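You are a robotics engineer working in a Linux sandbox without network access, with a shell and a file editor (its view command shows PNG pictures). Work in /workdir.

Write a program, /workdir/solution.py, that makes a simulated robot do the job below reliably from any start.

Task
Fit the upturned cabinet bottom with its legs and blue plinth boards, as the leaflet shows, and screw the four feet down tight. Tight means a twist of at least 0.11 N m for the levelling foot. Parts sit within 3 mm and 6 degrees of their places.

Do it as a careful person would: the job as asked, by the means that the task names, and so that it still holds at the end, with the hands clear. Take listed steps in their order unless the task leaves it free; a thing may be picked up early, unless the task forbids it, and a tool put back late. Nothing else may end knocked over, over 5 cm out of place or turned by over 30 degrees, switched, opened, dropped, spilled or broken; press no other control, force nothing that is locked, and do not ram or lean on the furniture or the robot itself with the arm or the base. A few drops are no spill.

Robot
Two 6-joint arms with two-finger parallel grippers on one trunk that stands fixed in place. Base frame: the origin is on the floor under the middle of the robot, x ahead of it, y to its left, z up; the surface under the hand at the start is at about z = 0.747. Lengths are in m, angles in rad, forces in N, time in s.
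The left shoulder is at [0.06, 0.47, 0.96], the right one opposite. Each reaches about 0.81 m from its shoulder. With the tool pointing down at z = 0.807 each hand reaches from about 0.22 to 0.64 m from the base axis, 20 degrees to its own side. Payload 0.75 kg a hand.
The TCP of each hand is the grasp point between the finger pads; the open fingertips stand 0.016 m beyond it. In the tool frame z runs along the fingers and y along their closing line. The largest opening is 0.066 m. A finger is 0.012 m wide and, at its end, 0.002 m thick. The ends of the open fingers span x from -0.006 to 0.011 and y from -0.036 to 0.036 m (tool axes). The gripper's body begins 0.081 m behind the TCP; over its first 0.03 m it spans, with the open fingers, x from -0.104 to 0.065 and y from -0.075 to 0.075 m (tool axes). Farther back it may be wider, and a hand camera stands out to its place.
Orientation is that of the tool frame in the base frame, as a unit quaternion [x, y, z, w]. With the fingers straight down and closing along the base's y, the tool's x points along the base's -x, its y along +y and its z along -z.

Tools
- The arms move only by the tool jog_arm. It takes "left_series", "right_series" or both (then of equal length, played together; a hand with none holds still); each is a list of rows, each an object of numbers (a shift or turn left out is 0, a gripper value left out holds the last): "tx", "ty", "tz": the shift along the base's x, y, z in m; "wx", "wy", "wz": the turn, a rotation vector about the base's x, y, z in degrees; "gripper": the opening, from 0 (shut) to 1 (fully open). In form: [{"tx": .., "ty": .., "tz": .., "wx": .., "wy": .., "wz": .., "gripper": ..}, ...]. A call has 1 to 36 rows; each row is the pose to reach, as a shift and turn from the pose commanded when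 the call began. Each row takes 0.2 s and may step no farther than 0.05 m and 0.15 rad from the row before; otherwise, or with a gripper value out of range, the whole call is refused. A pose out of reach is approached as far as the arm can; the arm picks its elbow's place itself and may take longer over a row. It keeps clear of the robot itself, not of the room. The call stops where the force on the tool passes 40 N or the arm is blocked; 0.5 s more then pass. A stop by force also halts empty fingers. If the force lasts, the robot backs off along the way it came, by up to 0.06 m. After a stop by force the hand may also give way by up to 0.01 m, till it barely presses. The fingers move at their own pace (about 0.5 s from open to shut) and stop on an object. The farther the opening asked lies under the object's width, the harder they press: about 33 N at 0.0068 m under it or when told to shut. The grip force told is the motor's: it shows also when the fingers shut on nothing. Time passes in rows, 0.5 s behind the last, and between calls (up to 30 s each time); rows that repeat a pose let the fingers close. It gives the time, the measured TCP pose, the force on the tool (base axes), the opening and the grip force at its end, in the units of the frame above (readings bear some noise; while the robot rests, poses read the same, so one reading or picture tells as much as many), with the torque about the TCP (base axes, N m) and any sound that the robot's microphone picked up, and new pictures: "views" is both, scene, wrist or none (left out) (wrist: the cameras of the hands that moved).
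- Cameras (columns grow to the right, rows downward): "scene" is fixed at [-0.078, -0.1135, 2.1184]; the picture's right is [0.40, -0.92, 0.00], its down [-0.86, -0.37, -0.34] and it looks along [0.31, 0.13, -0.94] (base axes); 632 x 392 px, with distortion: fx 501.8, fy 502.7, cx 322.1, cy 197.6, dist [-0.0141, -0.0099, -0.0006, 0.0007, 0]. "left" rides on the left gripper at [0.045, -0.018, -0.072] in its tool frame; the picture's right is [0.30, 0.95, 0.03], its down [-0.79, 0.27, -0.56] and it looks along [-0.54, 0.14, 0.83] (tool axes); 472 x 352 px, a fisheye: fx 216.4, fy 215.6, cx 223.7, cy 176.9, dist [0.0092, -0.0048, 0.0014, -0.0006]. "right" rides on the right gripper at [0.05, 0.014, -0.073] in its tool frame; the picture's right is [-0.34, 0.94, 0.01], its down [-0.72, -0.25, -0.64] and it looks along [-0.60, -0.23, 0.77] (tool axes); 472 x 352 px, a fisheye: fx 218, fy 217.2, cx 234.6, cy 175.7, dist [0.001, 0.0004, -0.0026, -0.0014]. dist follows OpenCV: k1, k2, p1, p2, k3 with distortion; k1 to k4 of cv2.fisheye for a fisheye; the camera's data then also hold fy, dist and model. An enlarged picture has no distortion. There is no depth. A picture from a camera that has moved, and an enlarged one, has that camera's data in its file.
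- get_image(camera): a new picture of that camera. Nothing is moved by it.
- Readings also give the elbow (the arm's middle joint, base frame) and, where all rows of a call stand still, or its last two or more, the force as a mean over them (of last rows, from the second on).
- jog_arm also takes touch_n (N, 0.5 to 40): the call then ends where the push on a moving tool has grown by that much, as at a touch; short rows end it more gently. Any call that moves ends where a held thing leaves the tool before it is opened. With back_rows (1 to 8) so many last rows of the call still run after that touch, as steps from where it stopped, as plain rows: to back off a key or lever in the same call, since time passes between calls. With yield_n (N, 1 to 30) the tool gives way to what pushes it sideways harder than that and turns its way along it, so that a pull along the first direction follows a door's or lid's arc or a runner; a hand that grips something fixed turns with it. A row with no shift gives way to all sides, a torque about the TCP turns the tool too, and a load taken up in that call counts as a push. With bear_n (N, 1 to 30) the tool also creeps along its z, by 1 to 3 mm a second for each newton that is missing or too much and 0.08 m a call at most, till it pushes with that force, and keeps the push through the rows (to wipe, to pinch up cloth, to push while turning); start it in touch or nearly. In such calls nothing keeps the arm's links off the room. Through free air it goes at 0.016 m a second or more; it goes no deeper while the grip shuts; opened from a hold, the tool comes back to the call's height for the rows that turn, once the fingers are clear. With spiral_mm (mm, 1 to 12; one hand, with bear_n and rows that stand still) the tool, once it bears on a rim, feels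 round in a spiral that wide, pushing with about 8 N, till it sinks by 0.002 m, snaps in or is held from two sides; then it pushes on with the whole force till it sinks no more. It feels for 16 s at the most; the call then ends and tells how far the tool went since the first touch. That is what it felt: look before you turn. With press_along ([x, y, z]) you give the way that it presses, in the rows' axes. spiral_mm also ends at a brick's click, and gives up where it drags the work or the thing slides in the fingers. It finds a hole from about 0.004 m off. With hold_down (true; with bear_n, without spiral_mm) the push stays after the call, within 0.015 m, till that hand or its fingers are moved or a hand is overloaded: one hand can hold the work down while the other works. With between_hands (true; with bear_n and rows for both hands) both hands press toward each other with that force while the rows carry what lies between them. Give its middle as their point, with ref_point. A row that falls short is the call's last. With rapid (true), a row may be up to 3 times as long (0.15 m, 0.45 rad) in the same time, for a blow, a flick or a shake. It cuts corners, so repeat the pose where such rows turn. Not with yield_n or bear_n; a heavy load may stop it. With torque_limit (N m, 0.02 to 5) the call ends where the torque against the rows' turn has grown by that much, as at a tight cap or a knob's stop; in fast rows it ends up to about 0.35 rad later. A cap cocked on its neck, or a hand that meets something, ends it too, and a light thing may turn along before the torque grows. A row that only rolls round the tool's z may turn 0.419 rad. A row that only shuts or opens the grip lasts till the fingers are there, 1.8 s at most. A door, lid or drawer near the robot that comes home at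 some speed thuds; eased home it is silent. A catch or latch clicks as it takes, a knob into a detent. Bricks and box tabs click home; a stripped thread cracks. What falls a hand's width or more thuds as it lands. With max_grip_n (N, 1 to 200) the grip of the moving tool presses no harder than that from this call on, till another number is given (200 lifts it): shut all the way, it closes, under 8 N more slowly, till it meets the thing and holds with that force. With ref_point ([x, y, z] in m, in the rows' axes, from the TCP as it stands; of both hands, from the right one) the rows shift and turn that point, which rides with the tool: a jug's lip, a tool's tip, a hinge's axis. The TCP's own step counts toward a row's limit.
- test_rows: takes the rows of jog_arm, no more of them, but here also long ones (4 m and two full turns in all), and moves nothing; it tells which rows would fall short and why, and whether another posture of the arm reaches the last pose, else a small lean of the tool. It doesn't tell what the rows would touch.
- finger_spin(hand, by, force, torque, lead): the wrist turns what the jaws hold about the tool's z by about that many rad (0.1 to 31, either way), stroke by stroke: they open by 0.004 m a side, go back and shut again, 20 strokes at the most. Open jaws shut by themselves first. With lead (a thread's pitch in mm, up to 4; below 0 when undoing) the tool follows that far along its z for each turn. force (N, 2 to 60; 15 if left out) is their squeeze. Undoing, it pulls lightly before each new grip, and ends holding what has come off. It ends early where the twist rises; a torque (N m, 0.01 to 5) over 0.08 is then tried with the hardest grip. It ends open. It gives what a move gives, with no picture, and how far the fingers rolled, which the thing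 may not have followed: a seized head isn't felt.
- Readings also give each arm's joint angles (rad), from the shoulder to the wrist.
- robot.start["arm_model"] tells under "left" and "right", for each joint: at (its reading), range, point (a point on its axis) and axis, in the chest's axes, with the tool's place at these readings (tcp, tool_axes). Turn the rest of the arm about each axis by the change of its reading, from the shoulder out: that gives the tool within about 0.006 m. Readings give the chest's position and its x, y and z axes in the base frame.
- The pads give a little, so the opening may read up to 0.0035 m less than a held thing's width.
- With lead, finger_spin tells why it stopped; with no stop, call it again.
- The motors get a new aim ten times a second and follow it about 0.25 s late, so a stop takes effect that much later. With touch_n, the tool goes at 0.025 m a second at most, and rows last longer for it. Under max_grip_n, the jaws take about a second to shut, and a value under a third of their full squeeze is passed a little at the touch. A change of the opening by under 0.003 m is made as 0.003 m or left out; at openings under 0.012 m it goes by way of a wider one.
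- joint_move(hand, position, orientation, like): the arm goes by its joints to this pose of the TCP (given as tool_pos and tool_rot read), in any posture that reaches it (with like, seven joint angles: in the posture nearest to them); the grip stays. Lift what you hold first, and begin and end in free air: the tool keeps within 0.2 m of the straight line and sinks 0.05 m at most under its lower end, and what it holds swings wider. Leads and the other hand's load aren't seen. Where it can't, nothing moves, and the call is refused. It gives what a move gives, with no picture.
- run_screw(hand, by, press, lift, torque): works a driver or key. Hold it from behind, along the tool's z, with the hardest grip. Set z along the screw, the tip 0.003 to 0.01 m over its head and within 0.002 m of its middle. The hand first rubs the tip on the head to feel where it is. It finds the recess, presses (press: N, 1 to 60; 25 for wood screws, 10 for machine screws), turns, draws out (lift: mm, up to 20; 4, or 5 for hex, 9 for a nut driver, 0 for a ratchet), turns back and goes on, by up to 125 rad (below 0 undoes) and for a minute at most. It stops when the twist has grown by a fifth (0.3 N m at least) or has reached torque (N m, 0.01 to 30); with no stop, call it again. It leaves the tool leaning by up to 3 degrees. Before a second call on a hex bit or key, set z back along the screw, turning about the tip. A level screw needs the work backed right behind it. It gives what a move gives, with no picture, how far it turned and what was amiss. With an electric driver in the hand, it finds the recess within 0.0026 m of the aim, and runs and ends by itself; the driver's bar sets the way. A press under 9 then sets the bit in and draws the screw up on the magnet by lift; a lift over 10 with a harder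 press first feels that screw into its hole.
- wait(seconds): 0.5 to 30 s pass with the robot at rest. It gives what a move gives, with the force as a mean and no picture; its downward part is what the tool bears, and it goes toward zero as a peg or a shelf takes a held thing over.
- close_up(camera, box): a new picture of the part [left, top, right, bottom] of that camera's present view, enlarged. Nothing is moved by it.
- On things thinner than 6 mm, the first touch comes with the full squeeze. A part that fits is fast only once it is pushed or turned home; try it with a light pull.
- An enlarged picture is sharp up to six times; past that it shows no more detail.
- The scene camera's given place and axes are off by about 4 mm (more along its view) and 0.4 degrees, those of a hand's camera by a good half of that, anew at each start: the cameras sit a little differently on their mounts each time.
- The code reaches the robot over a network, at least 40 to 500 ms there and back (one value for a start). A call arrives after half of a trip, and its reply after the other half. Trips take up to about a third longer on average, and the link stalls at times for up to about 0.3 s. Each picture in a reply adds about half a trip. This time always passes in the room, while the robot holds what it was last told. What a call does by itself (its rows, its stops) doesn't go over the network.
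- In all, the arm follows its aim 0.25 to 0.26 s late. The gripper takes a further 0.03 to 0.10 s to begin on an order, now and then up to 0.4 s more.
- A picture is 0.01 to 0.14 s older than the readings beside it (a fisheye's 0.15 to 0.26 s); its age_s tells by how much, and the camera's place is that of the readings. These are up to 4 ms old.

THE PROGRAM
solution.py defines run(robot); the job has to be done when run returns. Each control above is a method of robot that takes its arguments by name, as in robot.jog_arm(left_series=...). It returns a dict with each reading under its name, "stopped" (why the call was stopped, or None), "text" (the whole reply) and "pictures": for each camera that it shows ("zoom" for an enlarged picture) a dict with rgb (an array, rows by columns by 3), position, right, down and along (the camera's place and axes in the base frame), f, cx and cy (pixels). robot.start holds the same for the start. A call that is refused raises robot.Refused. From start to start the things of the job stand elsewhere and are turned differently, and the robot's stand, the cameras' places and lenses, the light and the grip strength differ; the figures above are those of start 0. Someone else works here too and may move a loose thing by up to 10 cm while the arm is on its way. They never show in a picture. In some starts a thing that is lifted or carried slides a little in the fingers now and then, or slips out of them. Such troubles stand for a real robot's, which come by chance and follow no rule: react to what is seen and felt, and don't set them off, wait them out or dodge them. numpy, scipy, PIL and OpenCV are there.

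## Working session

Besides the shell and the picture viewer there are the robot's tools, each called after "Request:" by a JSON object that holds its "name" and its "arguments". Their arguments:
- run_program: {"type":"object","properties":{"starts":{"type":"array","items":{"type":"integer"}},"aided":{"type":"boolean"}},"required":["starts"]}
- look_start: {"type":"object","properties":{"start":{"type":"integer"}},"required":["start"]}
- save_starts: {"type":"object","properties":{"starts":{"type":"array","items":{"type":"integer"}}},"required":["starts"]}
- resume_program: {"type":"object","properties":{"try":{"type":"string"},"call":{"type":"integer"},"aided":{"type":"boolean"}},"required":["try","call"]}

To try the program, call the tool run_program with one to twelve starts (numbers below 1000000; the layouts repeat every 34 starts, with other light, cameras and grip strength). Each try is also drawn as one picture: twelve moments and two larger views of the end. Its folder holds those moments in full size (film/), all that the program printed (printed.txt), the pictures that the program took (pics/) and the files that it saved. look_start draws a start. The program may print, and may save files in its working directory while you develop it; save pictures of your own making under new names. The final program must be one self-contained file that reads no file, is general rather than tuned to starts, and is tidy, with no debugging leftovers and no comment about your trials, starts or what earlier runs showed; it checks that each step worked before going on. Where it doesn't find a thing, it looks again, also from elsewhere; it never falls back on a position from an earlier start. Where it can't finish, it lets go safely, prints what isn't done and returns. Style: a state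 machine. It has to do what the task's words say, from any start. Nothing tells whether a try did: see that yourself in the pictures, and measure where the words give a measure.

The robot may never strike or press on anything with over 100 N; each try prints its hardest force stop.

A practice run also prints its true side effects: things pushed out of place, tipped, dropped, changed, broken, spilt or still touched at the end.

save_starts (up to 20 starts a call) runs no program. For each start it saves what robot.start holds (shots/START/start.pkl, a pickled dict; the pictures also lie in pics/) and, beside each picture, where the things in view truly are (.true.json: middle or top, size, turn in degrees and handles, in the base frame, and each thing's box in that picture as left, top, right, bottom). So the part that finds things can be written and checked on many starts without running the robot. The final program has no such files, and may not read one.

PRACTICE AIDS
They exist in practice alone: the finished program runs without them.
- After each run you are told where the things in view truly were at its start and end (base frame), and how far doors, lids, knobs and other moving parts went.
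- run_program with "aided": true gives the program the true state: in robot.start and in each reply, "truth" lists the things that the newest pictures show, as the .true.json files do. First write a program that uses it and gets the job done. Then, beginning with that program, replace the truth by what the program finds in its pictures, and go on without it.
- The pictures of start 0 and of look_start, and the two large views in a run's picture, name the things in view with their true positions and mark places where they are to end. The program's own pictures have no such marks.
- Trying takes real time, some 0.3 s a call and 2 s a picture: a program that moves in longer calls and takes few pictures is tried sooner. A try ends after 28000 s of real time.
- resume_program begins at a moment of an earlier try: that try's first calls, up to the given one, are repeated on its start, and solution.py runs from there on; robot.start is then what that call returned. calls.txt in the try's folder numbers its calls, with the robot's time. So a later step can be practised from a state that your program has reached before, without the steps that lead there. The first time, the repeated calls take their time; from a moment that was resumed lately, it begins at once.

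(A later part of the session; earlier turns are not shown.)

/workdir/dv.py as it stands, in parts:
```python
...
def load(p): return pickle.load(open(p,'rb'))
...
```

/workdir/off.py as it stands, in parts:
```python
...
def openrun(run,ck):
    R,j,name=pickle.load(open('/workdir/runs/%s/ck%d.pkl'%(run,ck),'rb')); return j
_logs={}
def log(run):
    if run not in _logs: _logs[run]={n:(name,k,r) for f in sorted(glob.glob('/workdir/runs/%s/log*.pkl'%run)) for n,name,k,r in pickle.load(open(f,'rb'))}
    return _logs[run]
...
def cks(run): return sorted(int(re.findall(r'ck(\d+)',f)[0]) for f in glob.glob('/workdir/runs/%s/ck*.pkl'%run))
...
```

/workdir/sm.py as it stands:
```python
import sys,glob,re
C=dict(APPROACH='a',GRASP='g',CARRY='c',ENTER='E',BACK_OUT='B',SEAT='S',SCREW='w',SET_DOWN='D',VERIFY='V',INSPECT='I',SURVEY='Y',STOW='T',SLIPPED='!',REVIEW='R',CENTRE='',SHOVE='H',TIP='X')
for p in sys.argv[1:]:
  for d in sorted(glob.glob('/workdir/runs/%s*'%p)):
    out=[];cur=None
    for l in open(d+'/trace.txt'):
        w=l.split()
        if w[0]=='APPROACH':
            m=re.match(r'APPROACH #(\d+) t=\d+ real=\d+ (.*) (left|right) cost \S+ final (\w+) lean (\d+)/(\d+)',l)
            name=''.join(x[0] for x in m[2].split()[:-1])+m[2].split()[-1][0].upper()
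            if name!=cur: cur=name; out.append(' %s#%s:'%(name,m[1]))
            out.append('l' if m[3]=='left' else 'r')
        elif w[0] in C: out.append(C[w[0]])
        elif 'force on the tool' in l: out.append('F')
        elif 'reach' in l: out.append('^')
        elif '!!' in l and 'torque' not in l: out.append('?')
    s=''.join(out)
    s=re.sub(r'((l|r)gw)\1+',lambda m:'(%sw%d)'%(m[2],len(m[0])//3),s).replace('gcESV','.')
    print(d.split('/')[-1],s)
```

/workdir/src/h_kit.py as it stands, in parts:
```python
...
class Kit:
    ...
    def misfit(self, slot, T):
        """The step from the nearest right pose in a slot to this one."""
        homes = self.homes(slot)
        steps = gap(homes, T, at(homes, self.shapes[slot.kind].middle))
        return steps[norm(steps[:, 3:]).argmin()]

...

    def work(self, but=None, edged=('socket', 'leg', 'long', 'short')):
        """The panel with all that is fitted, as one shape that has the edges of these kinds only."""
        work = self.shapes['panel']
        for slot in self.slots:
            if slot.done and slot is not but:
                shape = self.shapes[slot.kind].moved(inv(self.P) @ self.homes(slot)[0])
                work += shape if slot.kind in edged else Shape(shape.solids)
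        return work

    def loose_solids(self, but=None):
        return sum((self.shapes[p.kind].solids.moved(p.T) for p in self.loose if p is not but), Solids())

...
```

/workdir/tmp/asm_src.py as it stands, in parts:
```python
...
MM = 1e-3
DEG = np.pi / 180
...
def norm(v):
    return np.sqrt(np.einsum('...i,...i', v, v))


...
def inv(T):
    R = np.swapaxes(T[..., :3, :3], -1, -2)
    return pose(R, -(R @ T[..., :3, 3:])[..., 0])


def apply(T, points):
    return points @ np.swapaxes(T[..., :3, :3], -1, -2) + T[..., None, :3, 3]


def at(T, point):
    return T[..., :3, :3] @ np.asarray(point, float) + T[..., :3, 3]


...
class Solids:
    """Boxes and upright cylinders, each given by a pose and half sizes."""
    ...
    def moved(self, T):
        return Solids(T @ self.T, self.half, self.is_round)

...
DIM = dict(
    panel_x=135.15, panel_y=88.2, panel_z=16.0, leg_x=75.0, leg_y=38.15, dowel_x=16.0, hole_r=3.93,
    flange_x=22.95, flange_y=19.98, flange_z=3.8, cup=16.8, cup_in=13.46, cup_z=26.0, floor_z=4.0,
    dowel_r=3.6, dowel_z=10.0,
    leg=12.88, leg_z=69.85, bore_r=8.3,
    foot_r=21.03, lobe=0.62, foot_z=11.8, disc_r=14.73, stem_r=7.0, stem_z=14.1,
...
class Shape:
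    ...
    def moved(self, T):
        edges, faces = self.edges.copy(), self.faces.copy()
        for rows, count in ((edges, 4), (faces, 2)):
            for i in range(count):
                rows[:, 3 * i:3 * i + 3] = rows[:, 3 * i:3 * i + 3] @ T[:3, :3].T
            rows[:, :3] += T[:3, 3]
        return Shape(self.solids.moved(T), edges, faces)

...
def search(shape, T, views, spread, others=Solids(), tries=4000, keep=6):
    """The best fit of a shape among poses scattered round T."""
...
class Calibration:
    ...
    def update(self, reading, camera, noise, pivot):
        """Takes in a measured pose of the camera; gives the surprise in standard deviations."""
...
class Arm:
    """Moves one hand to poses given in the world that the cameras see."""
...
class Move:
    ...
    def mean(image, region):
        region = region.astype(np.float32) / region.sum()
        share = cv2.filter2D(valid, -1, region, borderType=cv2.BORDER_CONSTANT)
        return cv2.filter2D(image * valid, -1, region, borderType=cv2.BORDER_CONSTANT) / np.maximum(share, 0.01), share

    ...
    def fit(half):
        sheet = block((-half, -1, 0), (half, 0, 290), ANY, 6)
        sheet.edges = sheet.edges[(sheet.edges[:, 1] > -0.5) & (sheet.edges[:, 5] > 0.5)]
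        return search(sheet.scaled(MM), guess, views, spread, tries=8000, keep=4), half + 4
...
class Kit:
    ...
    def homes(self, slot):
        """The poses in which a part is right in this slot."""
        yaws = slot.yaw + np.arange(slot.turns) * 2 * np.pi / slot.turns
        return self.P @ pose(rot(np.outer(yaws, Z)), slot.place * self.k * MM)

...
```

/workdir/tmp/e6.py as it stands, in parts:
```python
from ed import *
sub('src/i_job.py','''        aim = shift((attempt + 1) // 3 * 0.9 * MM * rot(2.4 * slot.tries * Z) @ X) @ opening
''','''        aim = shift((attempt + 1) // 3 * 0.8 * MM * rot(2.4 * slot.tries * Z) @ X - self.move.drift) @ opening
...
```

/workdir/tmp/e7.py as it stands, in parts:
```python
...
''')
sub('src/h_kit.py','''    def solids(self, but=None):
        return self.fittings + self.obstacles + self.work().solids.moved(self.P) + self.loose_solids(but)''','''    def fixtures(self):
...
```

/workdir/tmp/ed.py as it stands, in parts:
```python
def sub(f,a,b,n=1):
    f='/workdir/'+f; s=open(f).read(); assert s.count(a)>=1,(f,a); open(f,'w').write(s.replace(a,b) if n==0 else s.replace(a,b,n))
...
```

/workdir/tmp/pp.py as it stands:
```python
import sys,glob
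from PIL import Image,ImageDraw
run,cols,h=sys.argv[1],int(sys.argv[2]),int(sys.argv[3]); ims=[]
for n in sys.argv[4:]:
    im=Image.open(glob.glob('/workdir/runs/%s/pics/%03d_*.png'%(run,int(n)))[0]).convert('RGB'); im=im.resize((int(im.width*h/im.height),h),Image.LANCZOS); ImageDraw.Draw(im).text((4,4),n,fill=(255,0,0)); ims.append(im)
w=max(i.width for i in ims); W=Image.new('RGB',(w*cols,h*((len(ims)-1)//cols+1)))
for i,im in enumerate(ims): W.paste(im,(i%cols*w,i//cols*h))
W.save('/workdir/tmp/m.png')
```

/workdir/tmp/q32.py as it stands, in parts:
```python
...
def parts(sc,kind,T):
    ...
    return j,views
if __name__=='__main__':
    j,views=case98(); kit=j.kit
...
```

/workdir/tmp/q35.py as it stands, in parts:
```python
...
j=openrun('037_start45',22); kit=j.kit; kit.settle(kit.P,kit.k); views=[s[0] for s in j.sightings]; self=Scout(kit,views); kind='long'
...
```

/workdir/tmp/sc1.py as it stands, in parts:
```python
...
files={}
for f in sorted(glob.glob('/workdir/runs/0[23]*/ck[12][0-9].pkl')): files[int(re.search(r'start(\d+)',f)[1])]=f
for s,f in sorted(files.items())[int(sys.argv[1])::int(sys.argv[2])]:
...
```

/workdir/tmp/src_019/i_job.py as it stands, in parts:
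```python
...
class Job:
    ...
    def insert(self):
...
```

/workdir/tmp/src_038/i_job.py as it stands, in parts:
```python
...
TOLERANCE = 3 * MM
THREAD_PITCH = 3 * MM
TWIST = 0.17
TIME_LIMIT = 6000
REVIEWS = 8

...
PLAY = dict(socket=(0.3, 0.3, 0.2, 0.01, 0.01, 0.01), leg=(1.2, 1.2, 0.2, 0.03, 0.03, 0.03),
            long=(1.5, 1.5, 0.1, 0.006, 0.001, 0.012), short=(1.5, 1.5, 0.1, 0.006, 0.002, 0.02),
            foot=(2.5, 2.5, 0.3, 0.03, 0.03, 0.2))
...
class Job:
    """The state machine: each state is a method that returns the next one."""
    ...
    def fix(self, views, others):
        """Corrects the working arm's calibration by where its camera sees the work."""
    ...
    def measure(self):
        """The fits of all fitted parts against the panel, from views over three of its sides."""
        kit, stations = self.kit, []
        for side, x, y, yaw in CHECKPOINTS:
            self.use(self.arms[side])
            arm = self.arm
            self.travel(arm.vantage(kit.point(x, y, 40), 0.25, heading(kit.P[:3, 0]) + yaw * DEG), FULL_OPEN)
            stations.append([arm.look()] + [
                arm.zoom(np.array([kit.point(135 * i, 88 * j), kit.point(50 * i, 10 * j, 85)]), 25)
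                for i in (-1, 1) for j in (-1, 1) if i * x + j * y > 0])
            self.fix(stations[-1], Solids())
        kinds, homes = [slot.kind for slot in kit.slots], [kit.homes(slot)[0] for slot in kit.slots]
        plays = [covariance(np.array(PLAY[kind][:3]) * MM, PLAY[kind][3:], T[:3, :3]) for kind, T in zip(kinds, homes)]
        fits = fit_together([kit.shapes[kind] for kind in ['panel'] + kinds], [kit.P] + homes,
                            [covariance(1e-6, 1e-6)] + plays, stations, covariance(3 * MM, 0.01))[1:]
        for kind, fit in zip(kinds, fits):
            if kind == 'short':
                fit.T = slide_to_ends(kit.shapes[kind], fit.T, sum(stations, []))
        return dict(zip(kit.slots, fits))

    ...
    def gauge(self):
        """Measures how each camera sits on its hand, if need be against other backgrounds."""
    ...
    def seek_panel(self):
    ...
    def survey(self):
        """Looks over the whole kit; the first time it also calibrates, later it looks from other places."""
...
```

View /workdir/tmp/m.png

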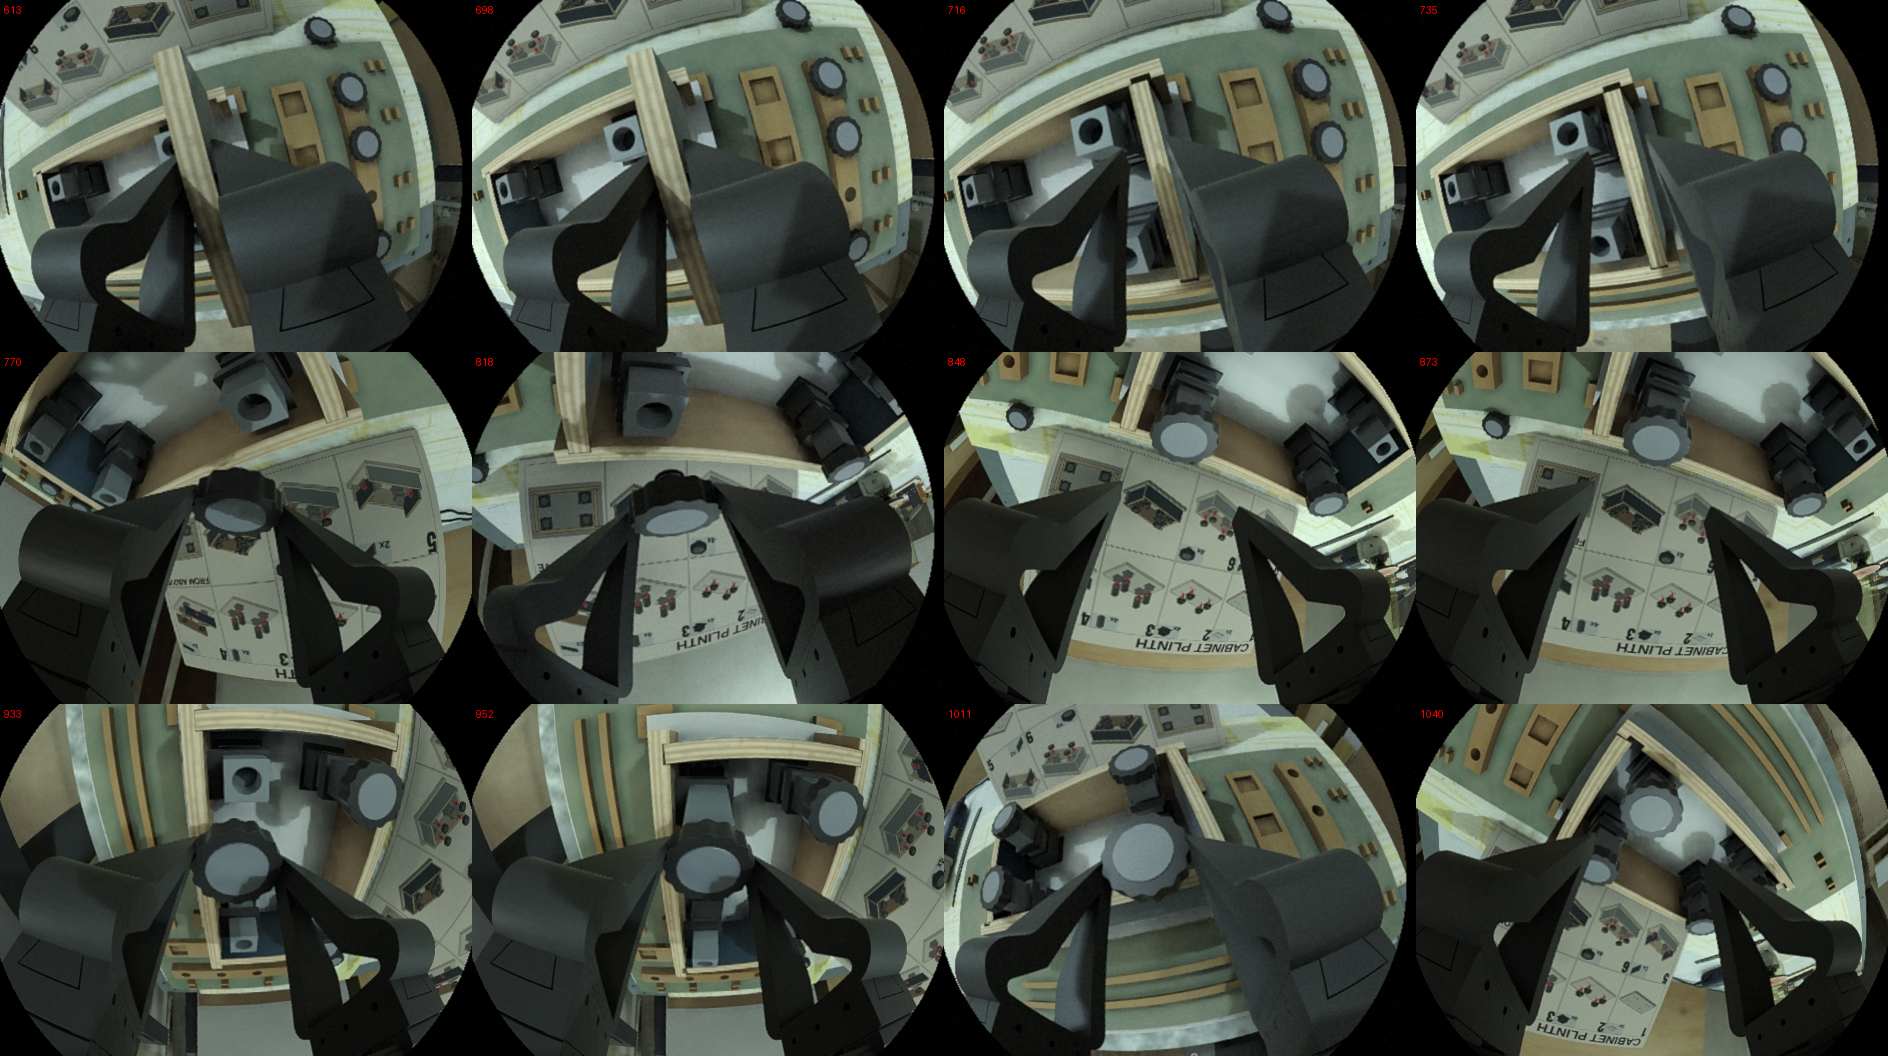

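```bash
cd /workdir; python tmp/pp.py 039_start16 4 352 1066 1096 1123 1150 1177 1204 1235 1252 1284 1310 1336 1373
```

```text
(no output)
```

View /workdir/tmp/m.png

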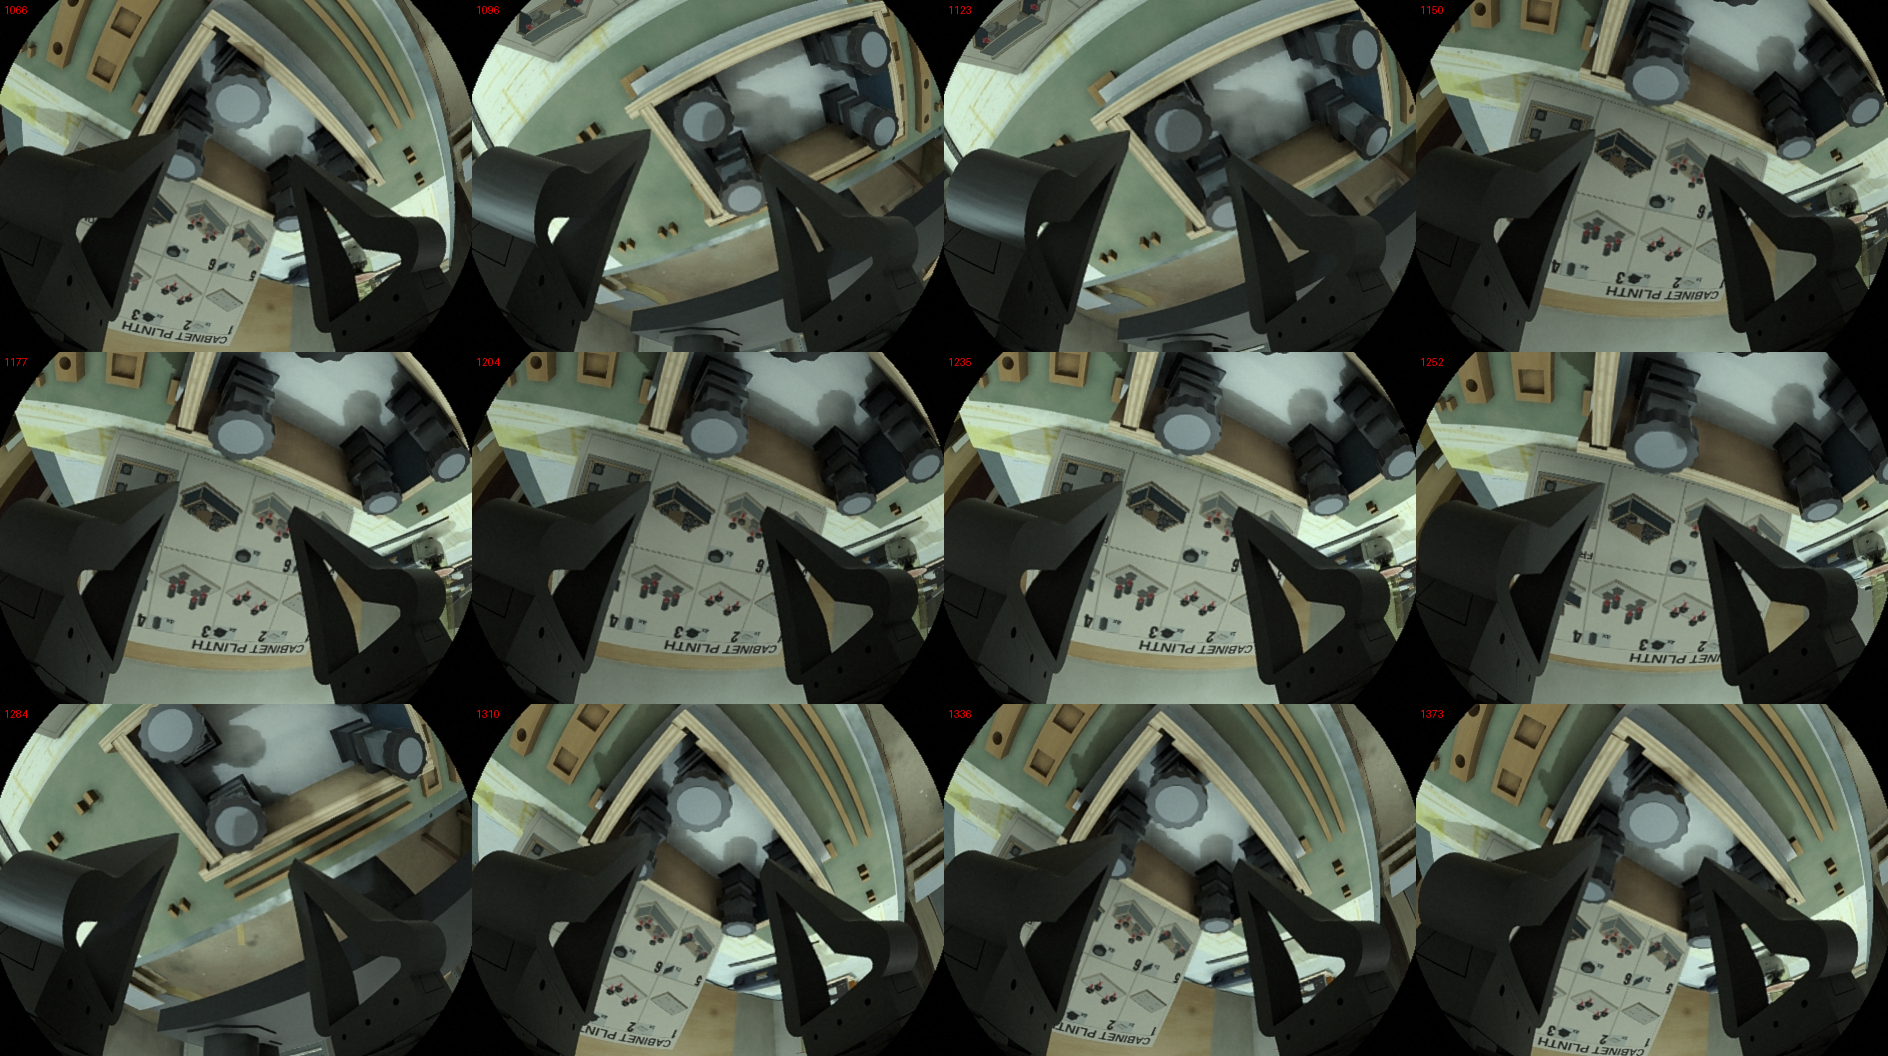

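```bash
cd /workdir; cat off.py; cat tt.py; cat tmp/q24.py; python sm.py 037 | cut -c1-700
```

```text
import sys,os; sys.path.insert(0,'/workdir'); os.chdir('/workdir/tmp')
from dev import *
def openrun(run,ck):
    R,j,name=pickle.load(open('/workdir/runs/%s/ck%d.pkl'%(run,ck),'rb')); return j
_logs={}
def log(run):
    if run not in _logs: _logs[run]={n:(name,k,r) for f in sorted(glob.glob('/workdir/runs/%s/log*.pkl'%run)) for n,name,k,r in pickle.load(open(f,'rb'))}
    return _logs[run]
def views_at(j,run,n):
    L=log(run); ns=[n]
    while L[ns[0]-1][0]!='jog_arm': ns.insert(0,ns[0]-1)
    a=j.arm=j.arms[L[n][1]['camera']]; a._absorb(L[ns[0]-1][2])
    vs=[a._view(list(L[i][2]['pictures'].values())[0]) for i in ns]
    return vs
import re,glob
def cks(run): return sorted(int(re.findall(r'ck(\d+)',f)[0]) for f in glob.glob('/workdir/runs/%s/ck*.pkl'%run))
def at_call(run,n):
    j=openrun(run,max(c for c in cks(run) if c<=n)); return j,views_at(j,run,n)
def oldjob(s):
    """survey of an old run, with the present code"""
    d=sorted(glob.glob('/workdir/runs/01[789]_start%d/job.pkl'%s))[-1]; old=load(d)
    class Fake: start=load('/workdir/shots/%d/start.pkl'%(s%34))
    j=Job(Fake); j.kit.settle(old.kit.P,old.kit.k); j.views=old.views; j.surveys=9; j.hunts=99; j.sightings=old.sightings
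    for k,a in j.arms.items():
        c=old.arms[k].calibration; a.calibration.mount,a.calibration.state,a.calibration.spread=c.mount,c.state,c.spread
    c=d.replace('job','loose2')
    if os.path.exists(c) and not os.environ.get('FRESH'): j.kit.loose,j.kit.obstacles=load(c)
    else: j.kit.obstacles=find_leaflet(j.kit,j.views); j.scan(j.views); pickle.dump((j.kit.loose,j.kit.obstacles),open(c,'wb'))
    for p in j.kit.loose: p.inspected=True
    return j
import sys,re,glob
d=glob.glob('/workdir/runs/%s*'%sys.argv[1])[0] if '_' in sys.argv[1] else None
a,b=map(int,sys.argv[2:4]); n=0
for l in open(d+'/trace.txt'):
    m=re.search(r'#(\d+)',l)
    if m: n=int(m[1])
    if a<=n<=b: print(re.sub(r' t=\d+ real=\d+','',l.strip())[:160])
import sys; sys.path.insert(0,'/workdir')
from off import *
run=sys.argv[1]; L=log(run); last=None
for n in range(int(sys.argv[2]),int(sys.argv[3])+1):
    name,k,r=L[n]
    if name=='get_image':
        s=' | '.join('%s %s y%d t%d'%(KIND[t['name']][:2],','.join('%d'%round(c*1e3) for c in t['centre']),t['yaw'],t['tilt']) for t in r['truth'] if KIND.get(t['name']) in sys.argv[4].split(','))
        print(n,s)
037_start117 Y flS#21:lgcESBESVlgSVlgSV frS#124:r. nlS#166:l. nrS#199:rr. flL#234:r. frL#271:r.Y nlL#321:r.I nrL#363:r. flB#403:lgcDr. nlB#462:l. lsB#503:rgcDl. rsB#574:r. flF#624:rgcDlgcEBEw(lw2)^ frF#729:rgcEwrgw nlF#781:rgcEBEwlgw nrF#851:rgcEwrgw flF#900:(lw6)V frF#989:(rw3)V nlF#1033:(lw4)V nrF#1088:(rw3)VR flF#1142:lgV nlF#1164:lgVR lsB#1187:lgVR
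037_start43 Y flS#21:lgcEBESV frS#61:l. nlS#91:ll. nrS#120:l. flL#148:l. frL#178:l. nlL#208:lgcEBEBEBESV nrL#266:lg^l. flB#314:l. nlB#346:l. lsB#378:rgcDl. rsB#445:rgcDlgcEBESVlgSV flF#544:lgcEwlgw frF#588:lgcEwlgw nlF#639:rgcDlgcEwlgw nrF#712:rgcDlgcEwlgw flF#780:(lw3)V frF#821:(lw3)V nlF#861:(lw3)V nrF#900:(lw3)VR flF#946:lgVlgVR
037_start45 Y flS#22:ll. frS#61:l. nlS#97:l. nrS#130:r. flL#168:l. frL#203:r. nlL#244:rgcDlgcEBESV nrL#311:r. flB#352:lgcDl.YIIYII nlB#464:l. lsB#499:rgcDl.lgSVlgSVlgSV rsB#622:rgcEBESV flF#687:lgcEw(lw2) frF#752:rgcEwrg(rw4) nlF#855:rgcDlgcEwlgw nrF#923:rgcEw(lw4) flF#1025:(lw5)V frF#1101:(rw2)rg(rw8)V nlF#1247:(lw3)V nrF#1287:(lw2)l^gw(lw3)VR flF#1373:lglgV nlF#1401:lgVRlgVR
037_start47 Y flS#21:lglgcEBESV frS#77:rgcEBESV nlS#125:l. nrS#157:r. flL#190:l. frL#228:r. nlL#263:rgcDl. nrL#322:r. flB#358:l. nlB#397:l. lsB#429:rgcDl. rsB#487:rgcEBESV flF#554:rgrgcDlgcEw(lw3) frF#651:rgcEw(rw3) nlF#726:rgcDlgcEwlgw nrF#795:rgcEwrgwrg(rw2) flF#878:(lw7)V frF#968:(rw4)^rg(rw4)V nlF#1086:(lw4)V nrF#1143:rgwrg(rw5)VR flF#1246:lgV nlF#1266:lgVlgVlgVlgVR
037_start55 Y flS#22:llgcEBESV frS#64:l. nlS#93:l. nrS#119:l. flL#150:l. frL#179:l. nlL#210:l. nrL#246:r. flB#286:l. nlB#323:l. lsB#355:rgcDl. rsB#430:rgcDlIl. flF#521:lgcEwlgw frF#568:lgcEwlgw nlF#618:lgcEwlgw nrF#663:rgcEwlgw flF#716:(lw4)V frF#771:(lw4)V nlF#825:(lw4)V nrF#877:(lw4)VR flF#937:lgV nlF#953:lgVR
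037_start67 Y flS#22:l. frS#57:l. nlS#93:l. nrS#122:ll. flL#159:l. frL#194:r. nlL#233:l. nrL#269:r. flB#305:l. nlB#341:l. lsB#376:rgcDl. rsB#448:rgcEBESVrgSV flF#527:lgcEwlgw frF#579:rgcEBEw(lw3) nlF#679:lgcEBEwlgw nrF#741:rgcEwlgw flF#794:(lw3)V frF#837:(lw7)V nlF#925:(lw3)V nrF#966:(lw4)VR frF#1025:lgV nrF#1041:lgVR
037_start98 Y flS#21:l. frS#57:lgcEBESV nlS#109:lgcEBESV nrS#152:lgcEBESV flL#195:l. frL#234:lgcEBESV nlL#285:rgcDl. nrL#343:rgcDIY
037_start99 Y flS#21:lgcEBESV frS#58:l. nlS#86:lgcEBEBEBEBEBEBEBEBETcDlgcEBESV nrS#227:ll. flL#257:l. frL#287:l. nlL#320:l. nrL#350:rrgcDTcDIlIYllgcDl. flB#474:l. nlB#510:l. lsB#544:rgcDl. rsB#614:r. flF#665:lgcEwlgw frF#712:lgcEwlgw nlF#756:lgcEwlgw nrF#800:rgcEwlgw flF#854:(lw4)V frF#907:(lw4)V nlF#961:(lw4)V nrF#1015:(lw4)VR flF#1076:lgV frF#1092:lgVR lsB#1112:lgVR
```

```bash
cd /workdir; cat > tmp/q38.py <<'E'
import sys; sys.path.insert(0,'/workdir')
from off import *
import off
def frame_state(kit,truth):
    got={}
    for t in truth:
        kind=KIND.get(t['name'])
        if not kind: continue
        c=np.array(t['centre']); mid=lambda s:at(kit.homes(s)[0],kit.shapes[kind].middle)
        s=min((s for s in kit.slots if s.kind==kind),key=lambda s:norm(mid(s)-c))
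        if norm(mid(s)-c)<0.025: got[s.name]=(at(inv(kit.P),mid(s)),at(inv(kit.P),c),t['yaw'])
    return got
def go(run):
    L=log(run); j=openrun(run,cks(run)[-1]); kit=j.kit; st={}; evs={}; n=0; cur=''
    for l in open('/workdir/runs/%s/trace.txt'%run):
        m=re.search(r'#(\d+)',l)
        if m: n=int(m[1])
        if l.startswith('APPROACH'): w=l.split(); cur=w[4][0]+w[5][0]+w[7][0]
        if l.startswith('SCREW'): evs[n]=cur
    pend=None; out=[]
    for n in sorted(L):
        if n in evs: pend=evs[n]
        r=L[n][2]
        if n<min(evs)-150 or not r.get('truth'): continue
        g=frame_state(kit,r['truth']); st.update(g)
        if pend and L[n][0]=='get_image':
            ref=[v for s,v in st.items() if 'socket' in s]; a=np.array([v[0] for v in ref]); b=np.array([v[1] for v in ref]); A=(a-a.mean(0))@[1,1j,0]; B=(b-b.mean(0))@[1,1j,0]; w=(B*A.conj()).sum()/(abs(A)**2).sum()
            d={s:(((c-b.mean(0))@[1,1j,0])/w-(m-a.mean(0))@[1,1j,0])*1e3 for s,(m,c,y) in st.items()}
            nm=dict(f='far',n='near')[pend[0]]+' '+dict(l='left',r='right')[pend[1]]+' foot'
            f=d.get(nm,np.nan); out.append('%s(%.0f,%.0f)S%.1f'%(pend,f.real,f.imag,(d['near long board']-d['far long board']).imag)); pend=None
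    print(run,' '.join(out)); off._logs.clear()
for r in sys.argv[1:]:
    for d in sorted(glob.glob('/workdir/runs/%s*/log00.pkl'%r)): go(d.split('/')[-2])
E
python tmp/q38.py 037
```

```text
037_start117 fll(-0,0)S0.2 fll(-1,0)S1.0 fll(-2,-4)S2.3 frr(0,-0)S0.2 frr(0,-0)S0.2 nlr(0,-0)S0.0 nll(0,-0)S0.0 nrr(-0,-0)S0.2 nrr(-0,-0)S0.2 fll(1,0)S0.2 fll(0,0)S-0.1 fll(-0,0)S0.2 fll(0,-2)S0.6 fll(0,0)S0.9 fll(0,0)S1.0 frr(-0,0)S1.0 frr(0,0)S1.9 frr(-0,0)S2.0 nll(0,-0)S0.0 nll(0,0)S0.2 nll(0,0)S0.2 nll(0,0)S0.2 nrr(-0,-0)S0.0 nrr(1,0)S-0.9 nrr(-1,-0)S-0.6
037_start43 fll(-0,-0)S-0.3 fll(-0,-0)S-0.2 frl(-0,-0)S-0.2 frl(-0,-0)S0.8 nll(0,-0)S-0.3 nll(0,1)S0.9 nrl(-0,0)S0.6 nrl(-0,0)S-0.4 fll(-0,-0)S-0.4 fll(-0,-0)S-0.4 fll(-0,-0)S-0.6 frl(-0,0)S0.2 frl(-0,1)S1.1 frl(0,0)S0.5 nll(0,0)S0.5 nll(-0,-1)S2.0 nll(-0,0)S1.3 nrl(0,0)S2.1 nrl(-0,-0)S1.3 nrl(-0,-0)S1.3
037_start45 fll(1,-0)S-0.0 fll(0,-0)S0.2 fll(0,-0)S0.2 frr(1,0)S-0.8 frr(0,-0)S0.2 frr(1,0)S0.2 frr(1,0)S0.2 frr(1,-0)S0.5 nll(0,0)S0.2 nll(0,0)S0.2 nrr(-0,0)S0.4 nrl(-1,0)S0.2 nrl(-0,-0)S1.2 nrl(-0,-0)S0.5 nrl(0,-0)S0.2 fll(-1,-0)S0.2 fll(0,-0)S-0.8 fll(-0,-0)S-0.7 fll(-0,-0)S-1.0 fll(0,-0)S-1.9 frr(-0,1)S-1.2 frr(0,0)S-0.1 frr(-0,0)S-1.3 frr(-0,1)S-0.2 frr(0,1)S0.3 frr(0,1)S-0.9 frr(-0,-0)S1.2 frr(0,-0)S2.1 frr(0,-0)S2.1 frr(-0,-0)S1.2 nll(0,-0)S0.9 nll(0,-0)S2.0 nll(0,-0)S2.1 nrl(-0,-0)S2.0 nrl(-0,-0)S1.0 nrl(-0,-0)S1.0 nrl(-0,-1)S1.1 nrl(0,1)S1.1 nrl(-1,-0)S1.3
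037_start47 fll(0,-1)S0.2 fll(0,0)S0.1 fll(0,0)S0.2 frr(0,-1)S0.1 frr(-0,1)S0.1 frr(1,1)S-0.0 frr(1,0)S0.1 nll(-0,0)S0.1 nll(-0,0)S0.3 nrr(-0,-0)S0.2 nrr(-0,-1)S-0.6 nrr(-0,-0)S-0.8 nrr(-0,-0)S-1.0 fll(-0,0)S-1.0 fll(0,-0)S-0.7 fll(-1,-0)S-0.7 fll(0,-0)S-0.5 fll(0,-1)S-0.7 fll(0,-0)S-1.0 fll(0,-0)S-0.8 frr(0,0)S0.2 frr(0,-1)S-0.0 frr(-0,-1)S0.9 frr(0,-1)S1.1 frr(0,0)S0.2 frr(0,0)S0.2 frr(0,0)S1.2 frr(-1,-0)S1.2 nll(-0,-0)S1.1 nll(0,0)S1.3 nll(0,0)S1.4 nll(-0,-0)S1.4 nrr(-0,0)S0.5 nrr(-0,0)S0.2 nrr(-0,0)S0.5 nrr(-0,-0)S0.5 nrr(-0,0)S0.5 nrr(-1,0)S0.3
037_start55 fll(1,0)S1.0 fll(0,0)S-0.1 frl(0,-0)S-0.2 frl(0,-0)S-0.2 nll(1,-1)S-0.2 nll(-0,-0)S-0.2 nrr(0,-0)S0.2 nrl(-0,-0)S-0.0 fll(-1,-0)S-0.1 fll(-0,1)S-1.1 fll(-0,-0)S-0.1 fll(-0,-0)S-0.1 frl(-1,0)S0.1 frl(0,0)S0.1 frl(0,0)S1.9 frl(-0,0)S2.1 nll(-0,0)S2.1 nll(0,0)S0.9 nll(-0,0)S1.7 nll(-0,0)S1.7 nrl(0,-0)S0.9 nrl(0,-0)S0.8 nrl(-0,-0)S-0.2 nrl(-0,-0)S-0.1
037_start67 fll(-0,-0)S0.5 fll(-0,-0)S-0.1 frr(-0,0)S-0.1 frl(-1,-0)S-0.1 frl(-0,0)S-0.1 frl(0,-0)S-0.5 nll(0,-1)S-0.3 nll(0,-1)S-0.3 nrr(-0,-0)S0.2 nrl(0,-0)S-0.3 fll(-0,0)S-0.3 fll(-0,-0)S-1.5 fll(-0,-0)S-1.5 frl(-0,1)S-1.5 frl(0,-0)S-0.5 frl(0,-0)S-0.5 frl(0,-0)S-0.5 frl(-0,0)S-0.3 frl(0,-0)S-0.5 frl(-0,0)S0.5 nll(-0,0)S0.5 nll(-0,0)S1.6 nll(-0,0)S0.8 nrl(0,-0)S-0.4 nrl(0,-0)S-0.4 nrl(0,-0)S-0.4 nrl(0,-0)S-0.4
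037_start99 fll(-0,0)S1.0 fll(0,-0)S1.0 frl(-0,-0)S1.0 frl(-0,-0)S1.0 nll(-1,-1)S1.0 nll(0,0)S0.8 nrr(0,0)S0.8 nrl(-0,-1)S-0.2 fll(-1,0)S0.1 fll(0,0)S0.0 fll(-1,0)S-1.0 fll(0,0)S-1.0 frl(-0,-0)S0.8 frl(-0,-0)S0.9 frl(0,-0)S2.8 frl(0,-0)S2.8 nll(-0,0)S1.9 nll(-0,0)S1.9 nll(-1,0)S3.1 nll(-1,0)S2.1 nrl(0,-0)S2.0 nrl(0,-0)S2.0 nrl(-0,0)S1.7 nrl(-0,0)S1.7
```

```bash
cd /workdir; python tt.py 037_start99 850 1070 | grep -E "APPROACH|wind|centred|grip 0" | cut -c1-150
```

```text
APPROACH #854 far left foot left cost 0.0 final True lean 0/1 at [397.8 248.4 856.3]
grip 0.0 -> 38.1 F [0.8 -0.3 3.7] [0.0 0.5 0.7 -0.1 0.0 0.2]
centred [0.3 0.1 8.3 0.2 -0.0 0.2] F [0.8 -0.3 3.7]
wind 41 rows, turned before 383 left [0.3 0.0 -0.0 0.1 -0.0 0.2] F [-1.9 1.3 7.9] M [-0.1, 0.0, 0.14] w38.1 h 5.5
APPROACH #867 far left foot left cost 0.0 final True lean 0/0 at [398.5 249.6 854.0]
grip 0.0 -> 38.3 F [1.9 -1.1 4.4] [0.1 -0.3 -1.4 0.2 0.1 0.5]
centred [0.2 0.2 5.2 0.0 -0.4 0.5] F [1.9 -1.1 4.4]
wind 72 rows, turned before 711 left [-0.4 1.0 0.3 -0.3 -0.2 0.0] F [3.4 -2.8 -0.5] M [0.12, 0.0, 0.09] w38.3 h 2.7
APPROACH #881 far left foot left cost 0.0 final True lean 0/0 at [398.0 250.4 851.1]
grip 0.0 -> 38.1 F [2.6 -1.1 4.9] [-0.9 0.1 -0.6 -0.1 0.2 0.5]
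centred [-0.1 0.3 2.4 0.1 -0.0 0.5] F [2.6 -1.1 4.9]
wind 83 rows, turned before 1043 left [6.3 -1.4 1.4 0.2 0.3 177.7] F [-0.5 1.3 1.5] M [-0.16, -0.04, 0.05] w38.3 h 1.0
APPROACH #894 far left foot left cost 0.0 final True lean 0/0 at [399.6 249.6 849.4]
grip 0.0 -> 38.3 F [0.7 1.0 4.4] [-0.5 0.6 -0.2 0.2 -0.0 0.2]
centred [0.2 -0.1 1.6 -0.1 -0.1 0.2] F [0.7 1.0 4.4]
wind 95 rows, turned before 1197 left [1.0 1.7 2.5 -0.1 0.1 -31.0] F [-0.9 1.0 3.7] M [-0.11, -0.01, 0.1] w38.3 h 1.3
APPROACH #907 far right foot left cost 0.0 final True lean 0/1 at [425.3 110.7 856.4]
grip 0.0 -> 38.1 F [0.9 -1.4 1.7] [0.5 0.4 -0.6 0.2 0.2 -0.0]
centred [0.0 1.7 8.0 0.2 0.0 -0.2] F [-7.7 6.4 0.5]
wind 41 rows, turned before 359 left [-0.9 0.0 -1.4 0.1 -0.1 0.2] F [3.7 -4.3 1.0] M [-0.19, 0.0, 0.13] w38.1 h 4.9
APPROACH #920 far right foot left cost 0.0 final True lean 0/0 at [424.9 109.5 853.3]
grip 0.0 -> 38.1 F [1.8 -2.6 3.2] [-0.4 0.2 -1.8 0.2 0.2 -0.2]
centred [0.2 0.3 5.8 0.1 0.3 -0.2] F [1.8 -2.6 3.2]
wind 69 rows, turned before 687 left [-0.2 1.1 -0.3 0.1 -0.1 0.3] F [2.8 -3.6 0.9] M [-0.19, 0.0, 0.12] w38.1 h 2.7
APPROACH #933 far right foot left cost 0.0 final True lean 0/0 at [425.5 110.7 851.1]
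grip 0.0 -> 38.1 F [0.6 0.4 2.8] [0.5 0.3 0.2 0.0 -0.0 0.0]
centred [0.7 -0.4 2.8 -0.2 0.3 -0.0] F [0.6 0.4 2.8]
wind 83 rows, turned before 1019 left [2.8 -1.7 0.9 0.4 -0.2 153.0] F [-3.7 2.6 1.6] M [-0.22, -0.09, 0.13] w38.1 h 0.9
APPROACH #947 far right foot left cost 0.0 final True lean 0/0 at [425.4 110.6 849.5]
grip 0.0 -> 38.5 F [2.2 -2.9 5.8] [0.6 -0.7 0.7 -0.3 0.1 -0.1]
centred [0.1 0.6 1.7 0.4 0.6 -0.1] F [2.2 -2.9 5.8]
wind 95 rows, turned before 1198 left [0.5 0.1 2.3 0.1 0.5 -31.6] F [-1.2 0.3 2.5] M [-0.16, 0.02, 0.17] w38.5 h 1.2
APPROACH #961 near left foot left cost 0.0 final True lean 0/0 at [327.6 236.5 856.3]
grip 0.0 -> 38.7 F [3.8 -2.9 4.9] [0.5 0.4 -1.9 0.0 0.2 -0.1]
centred [0.5 -0.6 8.0 0.1 0.3 -0.1] F [3.8 -2.9 4.9]
wind 41 rows, turned before 360 left [0.5 0.7 0.2 0.1 -0.3 0.5] F [4.1 -3.6 -2.5] M [-0.05, -0.17, 0.09] w38.7 h 5.5
APPROACH #974 near left foot left cost 0.0 final True lean 0/0 at [328.0 236.4 853.8]
grip 0.0 -> 38.1 F [-1.8 1.0 4.2] [-1.7 2.2 -2.3 0.1 0.3 -0.2]
centred [0.5 0.1 5.3 0.4 0.3 -0.2] F [-1.8 1.0 4.2]
wind 68 rows, turned before 687 left [0.5 0.4 0.5 -0.0 0.0 0.4] F [2.6 -3.5 -1.0] M [-0.07, -0.12, 0.05] w38.1 h 3.1
APPROACH #987 near left foot left cost 0.0 final True lean 0/0 at [327.7 236.0 851.6]
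grip 0.0 -> 38.1 F [2.9 -2.8 6.6] [0.8 0.2 -1.7 0.2 -0.1 0.6]
centred [0.8 -0.8 3.0 -0.1 -0.1 0.6] F [2.9 -2.8 6.6]
wind 83 rows, turned before 1015 left [3.7 -2.1 1.7 0.3 0.0 148.6] F [-0.6 0.9 1.0] M [0.05, -0.08, 0.15] w38.1 h 2.0
APPROACH #1000 near left foot left cost 0.0 final True lean 0/0 at [328.4 235.7 850.4]
grip 0.0 -> 38.3 F [-2.4 1.2 3.0] [0.3 0.5 -0.6 -0.0 0.1 0.1]
centred [0.5 -0.4 1.3 0.5 0.1 0.1] F [-2.4 1.2 3.0]
wind 95 rows, turned before 1198 left [1.2 1.0 2.6 -0.0 0.2 -33.2] F [-0.3 0.7 3.3] M [0.01, -0.12, 0.18] w38.3 h 1.1
APPROACH #1015 near right foot left cost 0.0 final True lean 0/0 at [354.1 97.2 856.4]
grip 0.0 -> 38.7 F [2.4 -2.9 2.4] [0.1 0.3 0.2 0.1 0.0 -0.3]
centred [0.1 1.8 8.7 -0.1 -0.0 -0.2] F [-6.5 6.3 0.0]
wind 41 rows, turned before 343 left [0.2 0.5 -0.6 0.2 0.2 0.4] F [2.7 -3.6 0.4] M [-0.12, -0.13, 0.11] w38.7 h 5.6
APPROACH #1028 near right foot left cost 0.0 final True lean 0/0 at [354.7 96.3 854.0]
grip 0.0 -> 38.5 F [-1.4 2.3 3.3] [-0.3 0.5 -0.8 0.2 0.2 0.4]
centred [0.7 -0.1 5.6 0.6 0.2 0.4] F [-1.4 2.3 3.3]
wind 67 rows, turned before 671 left [0.3 0.9 -0.4 0.0 -0.1 -0.1] F [3.1 -5.0 1.8] M [-0.02, 0.08, 0.11] w38.5 h 2.4
APPROACH #1041 near right foot left cost 0.0 final True lean 0/0 at [354.9 96.4 850.7]
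grip 0.0 -> 38.5 F [-0.5 0.2 3.0] [0.8 -0.1 -0.1 0.0 0.3 0.2]
centred [0.5 -0.7 2.8 0.7 0.3 0.2] F [-0.5 0.2 3.0]
wind 83 rows, turned before 1003 left [2.3 -1.6 1.0 -0.1 0.1 138.5] F [-0.4 0.0 1.8] M [-0.1, 0.02, 0.0] w38.5 h 1.1
APPROACH #1055 near right foot left cost 0.0 final True lean 0/0 at [355.3 96.8 849.5]
grip 0.0 -> 39.2 F [1.5 -0.7 3.3] [-1.4 1.5 -1.3 0.1 0.3 -0.2]
centred [0.2 0.7 1.5 0.8 0.3 -0.2] F [1.5 -0.7 3.3]
wind 95 rows, turned before 1197 left [0.6 1.3 2.9 -0.0 0.3 -30.8] F [-2.7 2.6 0.9] M [-0.17, -0.1, 0.04] w39.2 h 1.6
```

```bash
cd /workdir; cp -r src tmp/src_039; cd tmp; python - <<'E'
from ed import *
f='src/i_job.py'
sub(f,"short=(1.5, 1.5, 0.1, 0.006, 0.002, 0.02)","short=(1.5, 2.5, 0.1, 0.006, 0.002, 0.06)")
sub(f,"REVIEWS = 8","REVIEWS = 14")
sub(f,"THREAD_PITCH = 3 * MM\n","THREAD_PITCH = 3 * MM\nINWARD = 1.1 * MM\n")
sub(f,"""        kinds, homes = [slot.kind for slot in kit.slots], [kit.homes(slot)[0] for slot in kit.slots]
""","""        slots = [slot for slot in kit.slots if slot.done]
        kinds, homes = [slot.kind for slot in slots], [kit.homes(slot)[0] for slot in slots]
""")
sub(f,"return dict(zip(kit.slots, fits))","return dict(zip(slots, fits))")
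sub(f,"self.fix(stations[-1], Solids())","self.fix(stations[-1], kit.loose_solids())")
sub('src/h_kit.py',"""    def work(self, but=None""",'''    def off_grooves(self, fits, slot):
        """How far the worse end of a short board stands beside its groove, by these fits of the slots' parts."""
        ends = apply(fits[slot].T, slot.leads * self.k * MM)
        seen = [min(apply(inv(fit.T), ends), key=lambda end: end[1]) for s, fit in fits.items() if s.kind == 'long']
        return max((abs(abs(end[0]) - DIM['groove_x'] * self.k * MM) for end in seen), default=0.0)

    def work(self, but=None''')
E
cat > rp.py <<'E'
"""replay of the survey and the reviews of an unlogged run from its pictures"""
import sys; sys.path.insert(0,'/workdir')
from off import *
import json
def replay(run):
    s=int(re.search(r'start(\d+)',run)[1]); d='/workdir/runs/%s/pics/'%run
    fs=sorted(glob.glob(d+'*.png'),key=lambda f:int(os.path.basename(f).split('_')[0]))
    def pic(f):
        p=json.load(open(f.replace('png','json'))); p['rgb']=np.array(Image.open(f).convert('RGB')); return p
    class Fake:
        start=load('/workdir/shots/%d/start.pkl'%s); i=0
        def get_image(self,camera):
            while not fs[self.i].endswith(camera+'.png') or int(os.path.basename(fs[self.i]).split('_')[0])==0: self.i+=1
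            self.i+=1; return dict(pictures={camera:pic(fs[self.i-1])})
        def close_up(self,**k): self.i+=1; return dict(pictures=dict(zoom=pic(fs[self.i-1])))
    R=Fake(); j=Job(R); Job.travel=lambda j,*a:j.arm.calibration.moved(np.ones(6)); Arm.grip=lambda *a:0; scan=Job.scan; Job.scan=lambda *a:0
    j.gauge(); j.seek_panel(); j.survey(); Job.scan=scan
    code=''.join(f.split('_')[-1][0] for f in fs)
    return j,R,[(m.start(),os.path.basename(fs[m.start()])) for m in re.finditer('rzzlzzlzz',code)]
def show(j,r):
    kit=j.kit; return ' '.join('%s%s(%.1f,%.1f%s)%s'%(''.join(x[0] for x in s.name.split()[:-1]),s.name.split()[-1][0].upper(),*(kit.misfit(s,f.T)[:3]@kit.P[:3,:3]*1e3)[:2],',y%.1f'%(kit.misfit(s,f.T)[5]/DEG) if s.kind!='foot' else '','' if f.score>.5 else 's%.2f'%f.score)+('G%.1f'%(kit.off_grooves(r,s)*1e3) if s.kind=='short' else '') for s,f in r.items() if s.kind not in('socket','leg'))
if __name__=='__main__':
    j,R,rv=replay(sys.argv[1]); print(j.kit.k)
    for R.i,name in rv: print(name,show(j,j.measure()),flush=True)
E
ls ../shots | tr '\n' ' '; (python rp.py 039_start16 > o0.txt 2>&1 & python rp.py 039_start12 >o1.txt 2>&1; wait); cat o0.txt o1.txt
```

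```text
0 1 10 11 12 13 14 15 16 17 18 19 2 20 21 22 23 24 25 26 27 28 29 3 30 31 32 33 34 35 36 37 38 39 4 5 6 7 8 9 0.9412233105582917
1379_right.png 
1433_right.png 
1469_right.png 
1511_right.png 
1550_right.png 
1589_right.png 
1643_right.png 
1689_right.png 
0.9750559253739948
1086_right.png 
```

```bash
cd /workdir/tmp; sed -i "s/^    code=''.join/    for sl in j.kit.slots: sl.done=True\n    code=''.join/" rp.py; (python rp.py 039_start16 > o0.txt 2>&1 & python rp.py 039_start12 >o1.txt 2>&1; wait); cat o0.txt o1.txt
```

```text
0.9412233105582917
1379_right.png flB(-0.1,-3.4,y0.1) nlB(-0.1,-0.1,y-0.7) lsB(-2.1,-4.1,y2.0)G4.4 rsB(-3.2,-1.7,y4.4)G7.9 flF(-0.9,-7.0) frF(0.7,-7.8) nlF(-0.0,-0.6) nrF(-0.2,0.2)
1433_right.png flB(0.2,-1.0,y0.2) nlB(0.3,2.3,y-0.7) lsB(-1.9,-1.2,y1.8)G4.2 rsB(-2.9,0.8,y4.7)G8.4 flF(0.0,-0.4) frF(-0.2,-1.1) nlF(-0.1,1.4) nrF(0.8,5.0)
1469_right.png flB(-0.2,-2.4,y0.9) nlB(-0.6,1.1,y0.1) lsB(-2.3,-1.1,y2.1)G3.9 rsB(-3.6,-2.0,y5.1)G8.4 flF(-0.3,-1.2) frF(1.1,-7.7) nlF(-0.1,0.5) nrF(-0.5,0.5)
1511_right.png flB(0.5,-1.0,y-0.0) nlB(-0.8,2.3,y-0.8) lsB(-2.0,-1.5,y2.1)G3.7 rsB(-3.5,1.1,y5.5)G8.7 flF(0.1,-0.5) frF(0.7,-0.4) nlF(-0.3,0.9) nrF(-0.2,5.5)
1550_right.png flB(0.1,-2.7,y1.0) nlB(0.2,0.8,y0.2) lsB(-2.3,-1.3,y2.3)G4.9 rsB(-3.8,-2.4,y5.7)G10.0 flF(-0.5,-1.8) frF(1.3,-8.4) nlF(0.0,0.5) nrF(-0.2,0.0)
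1589_right.png flB(0.4,-1.4,y0.2) nlB(-0.0,1.9,y-0.5) lsB(-2.1,-1.4,y2.3)G4.8 rsB(-3.9,0.0,y5.9)G10.3 flF(-0.1,-0.5) frF(0.3,-2.9) nlF(0.0,0.7) nrF(-0.2,3.5)
1643_right.png flB(0.3,-2.6,y0.9) nlB(-0.4,0.8,y0.1) lsB(-2.2,-1.5,y2.4)G4.4 rsB(-4.1,-2.2,y6.1)G10.1 flF(-0.3,-1.9) frF(0.6,-7.5) nlF(-0.0,0.4) nrF(0.2,0.1)
1689_right.png flB(0.5,-1.2,y0.0) nlB(-0.7,2.0,y-0.7) lsB(-2.2,-1.6,y2.4)G4.3 rsB(1.8,1.7,y5.8)G7.4 flF(0.0,-0.6) frF(-0.1,-1.4) nlF(-0.1,0.5) nrF(-0.1,4.4)
0.9750559253739948
1086_right.png flB(-0.5,-0.2,y-0.6) nlB(0.4,-0.8,y-0.4) lsB(0.2,-1.5,y-0.4)G0.4 rsB(0.1,0.6,y-0.3)G0.4 flF(-0.3,-0.3) frF(0.2,0.2) nlF(0.3,-0.6) nrF(0.3,-0.0)
```

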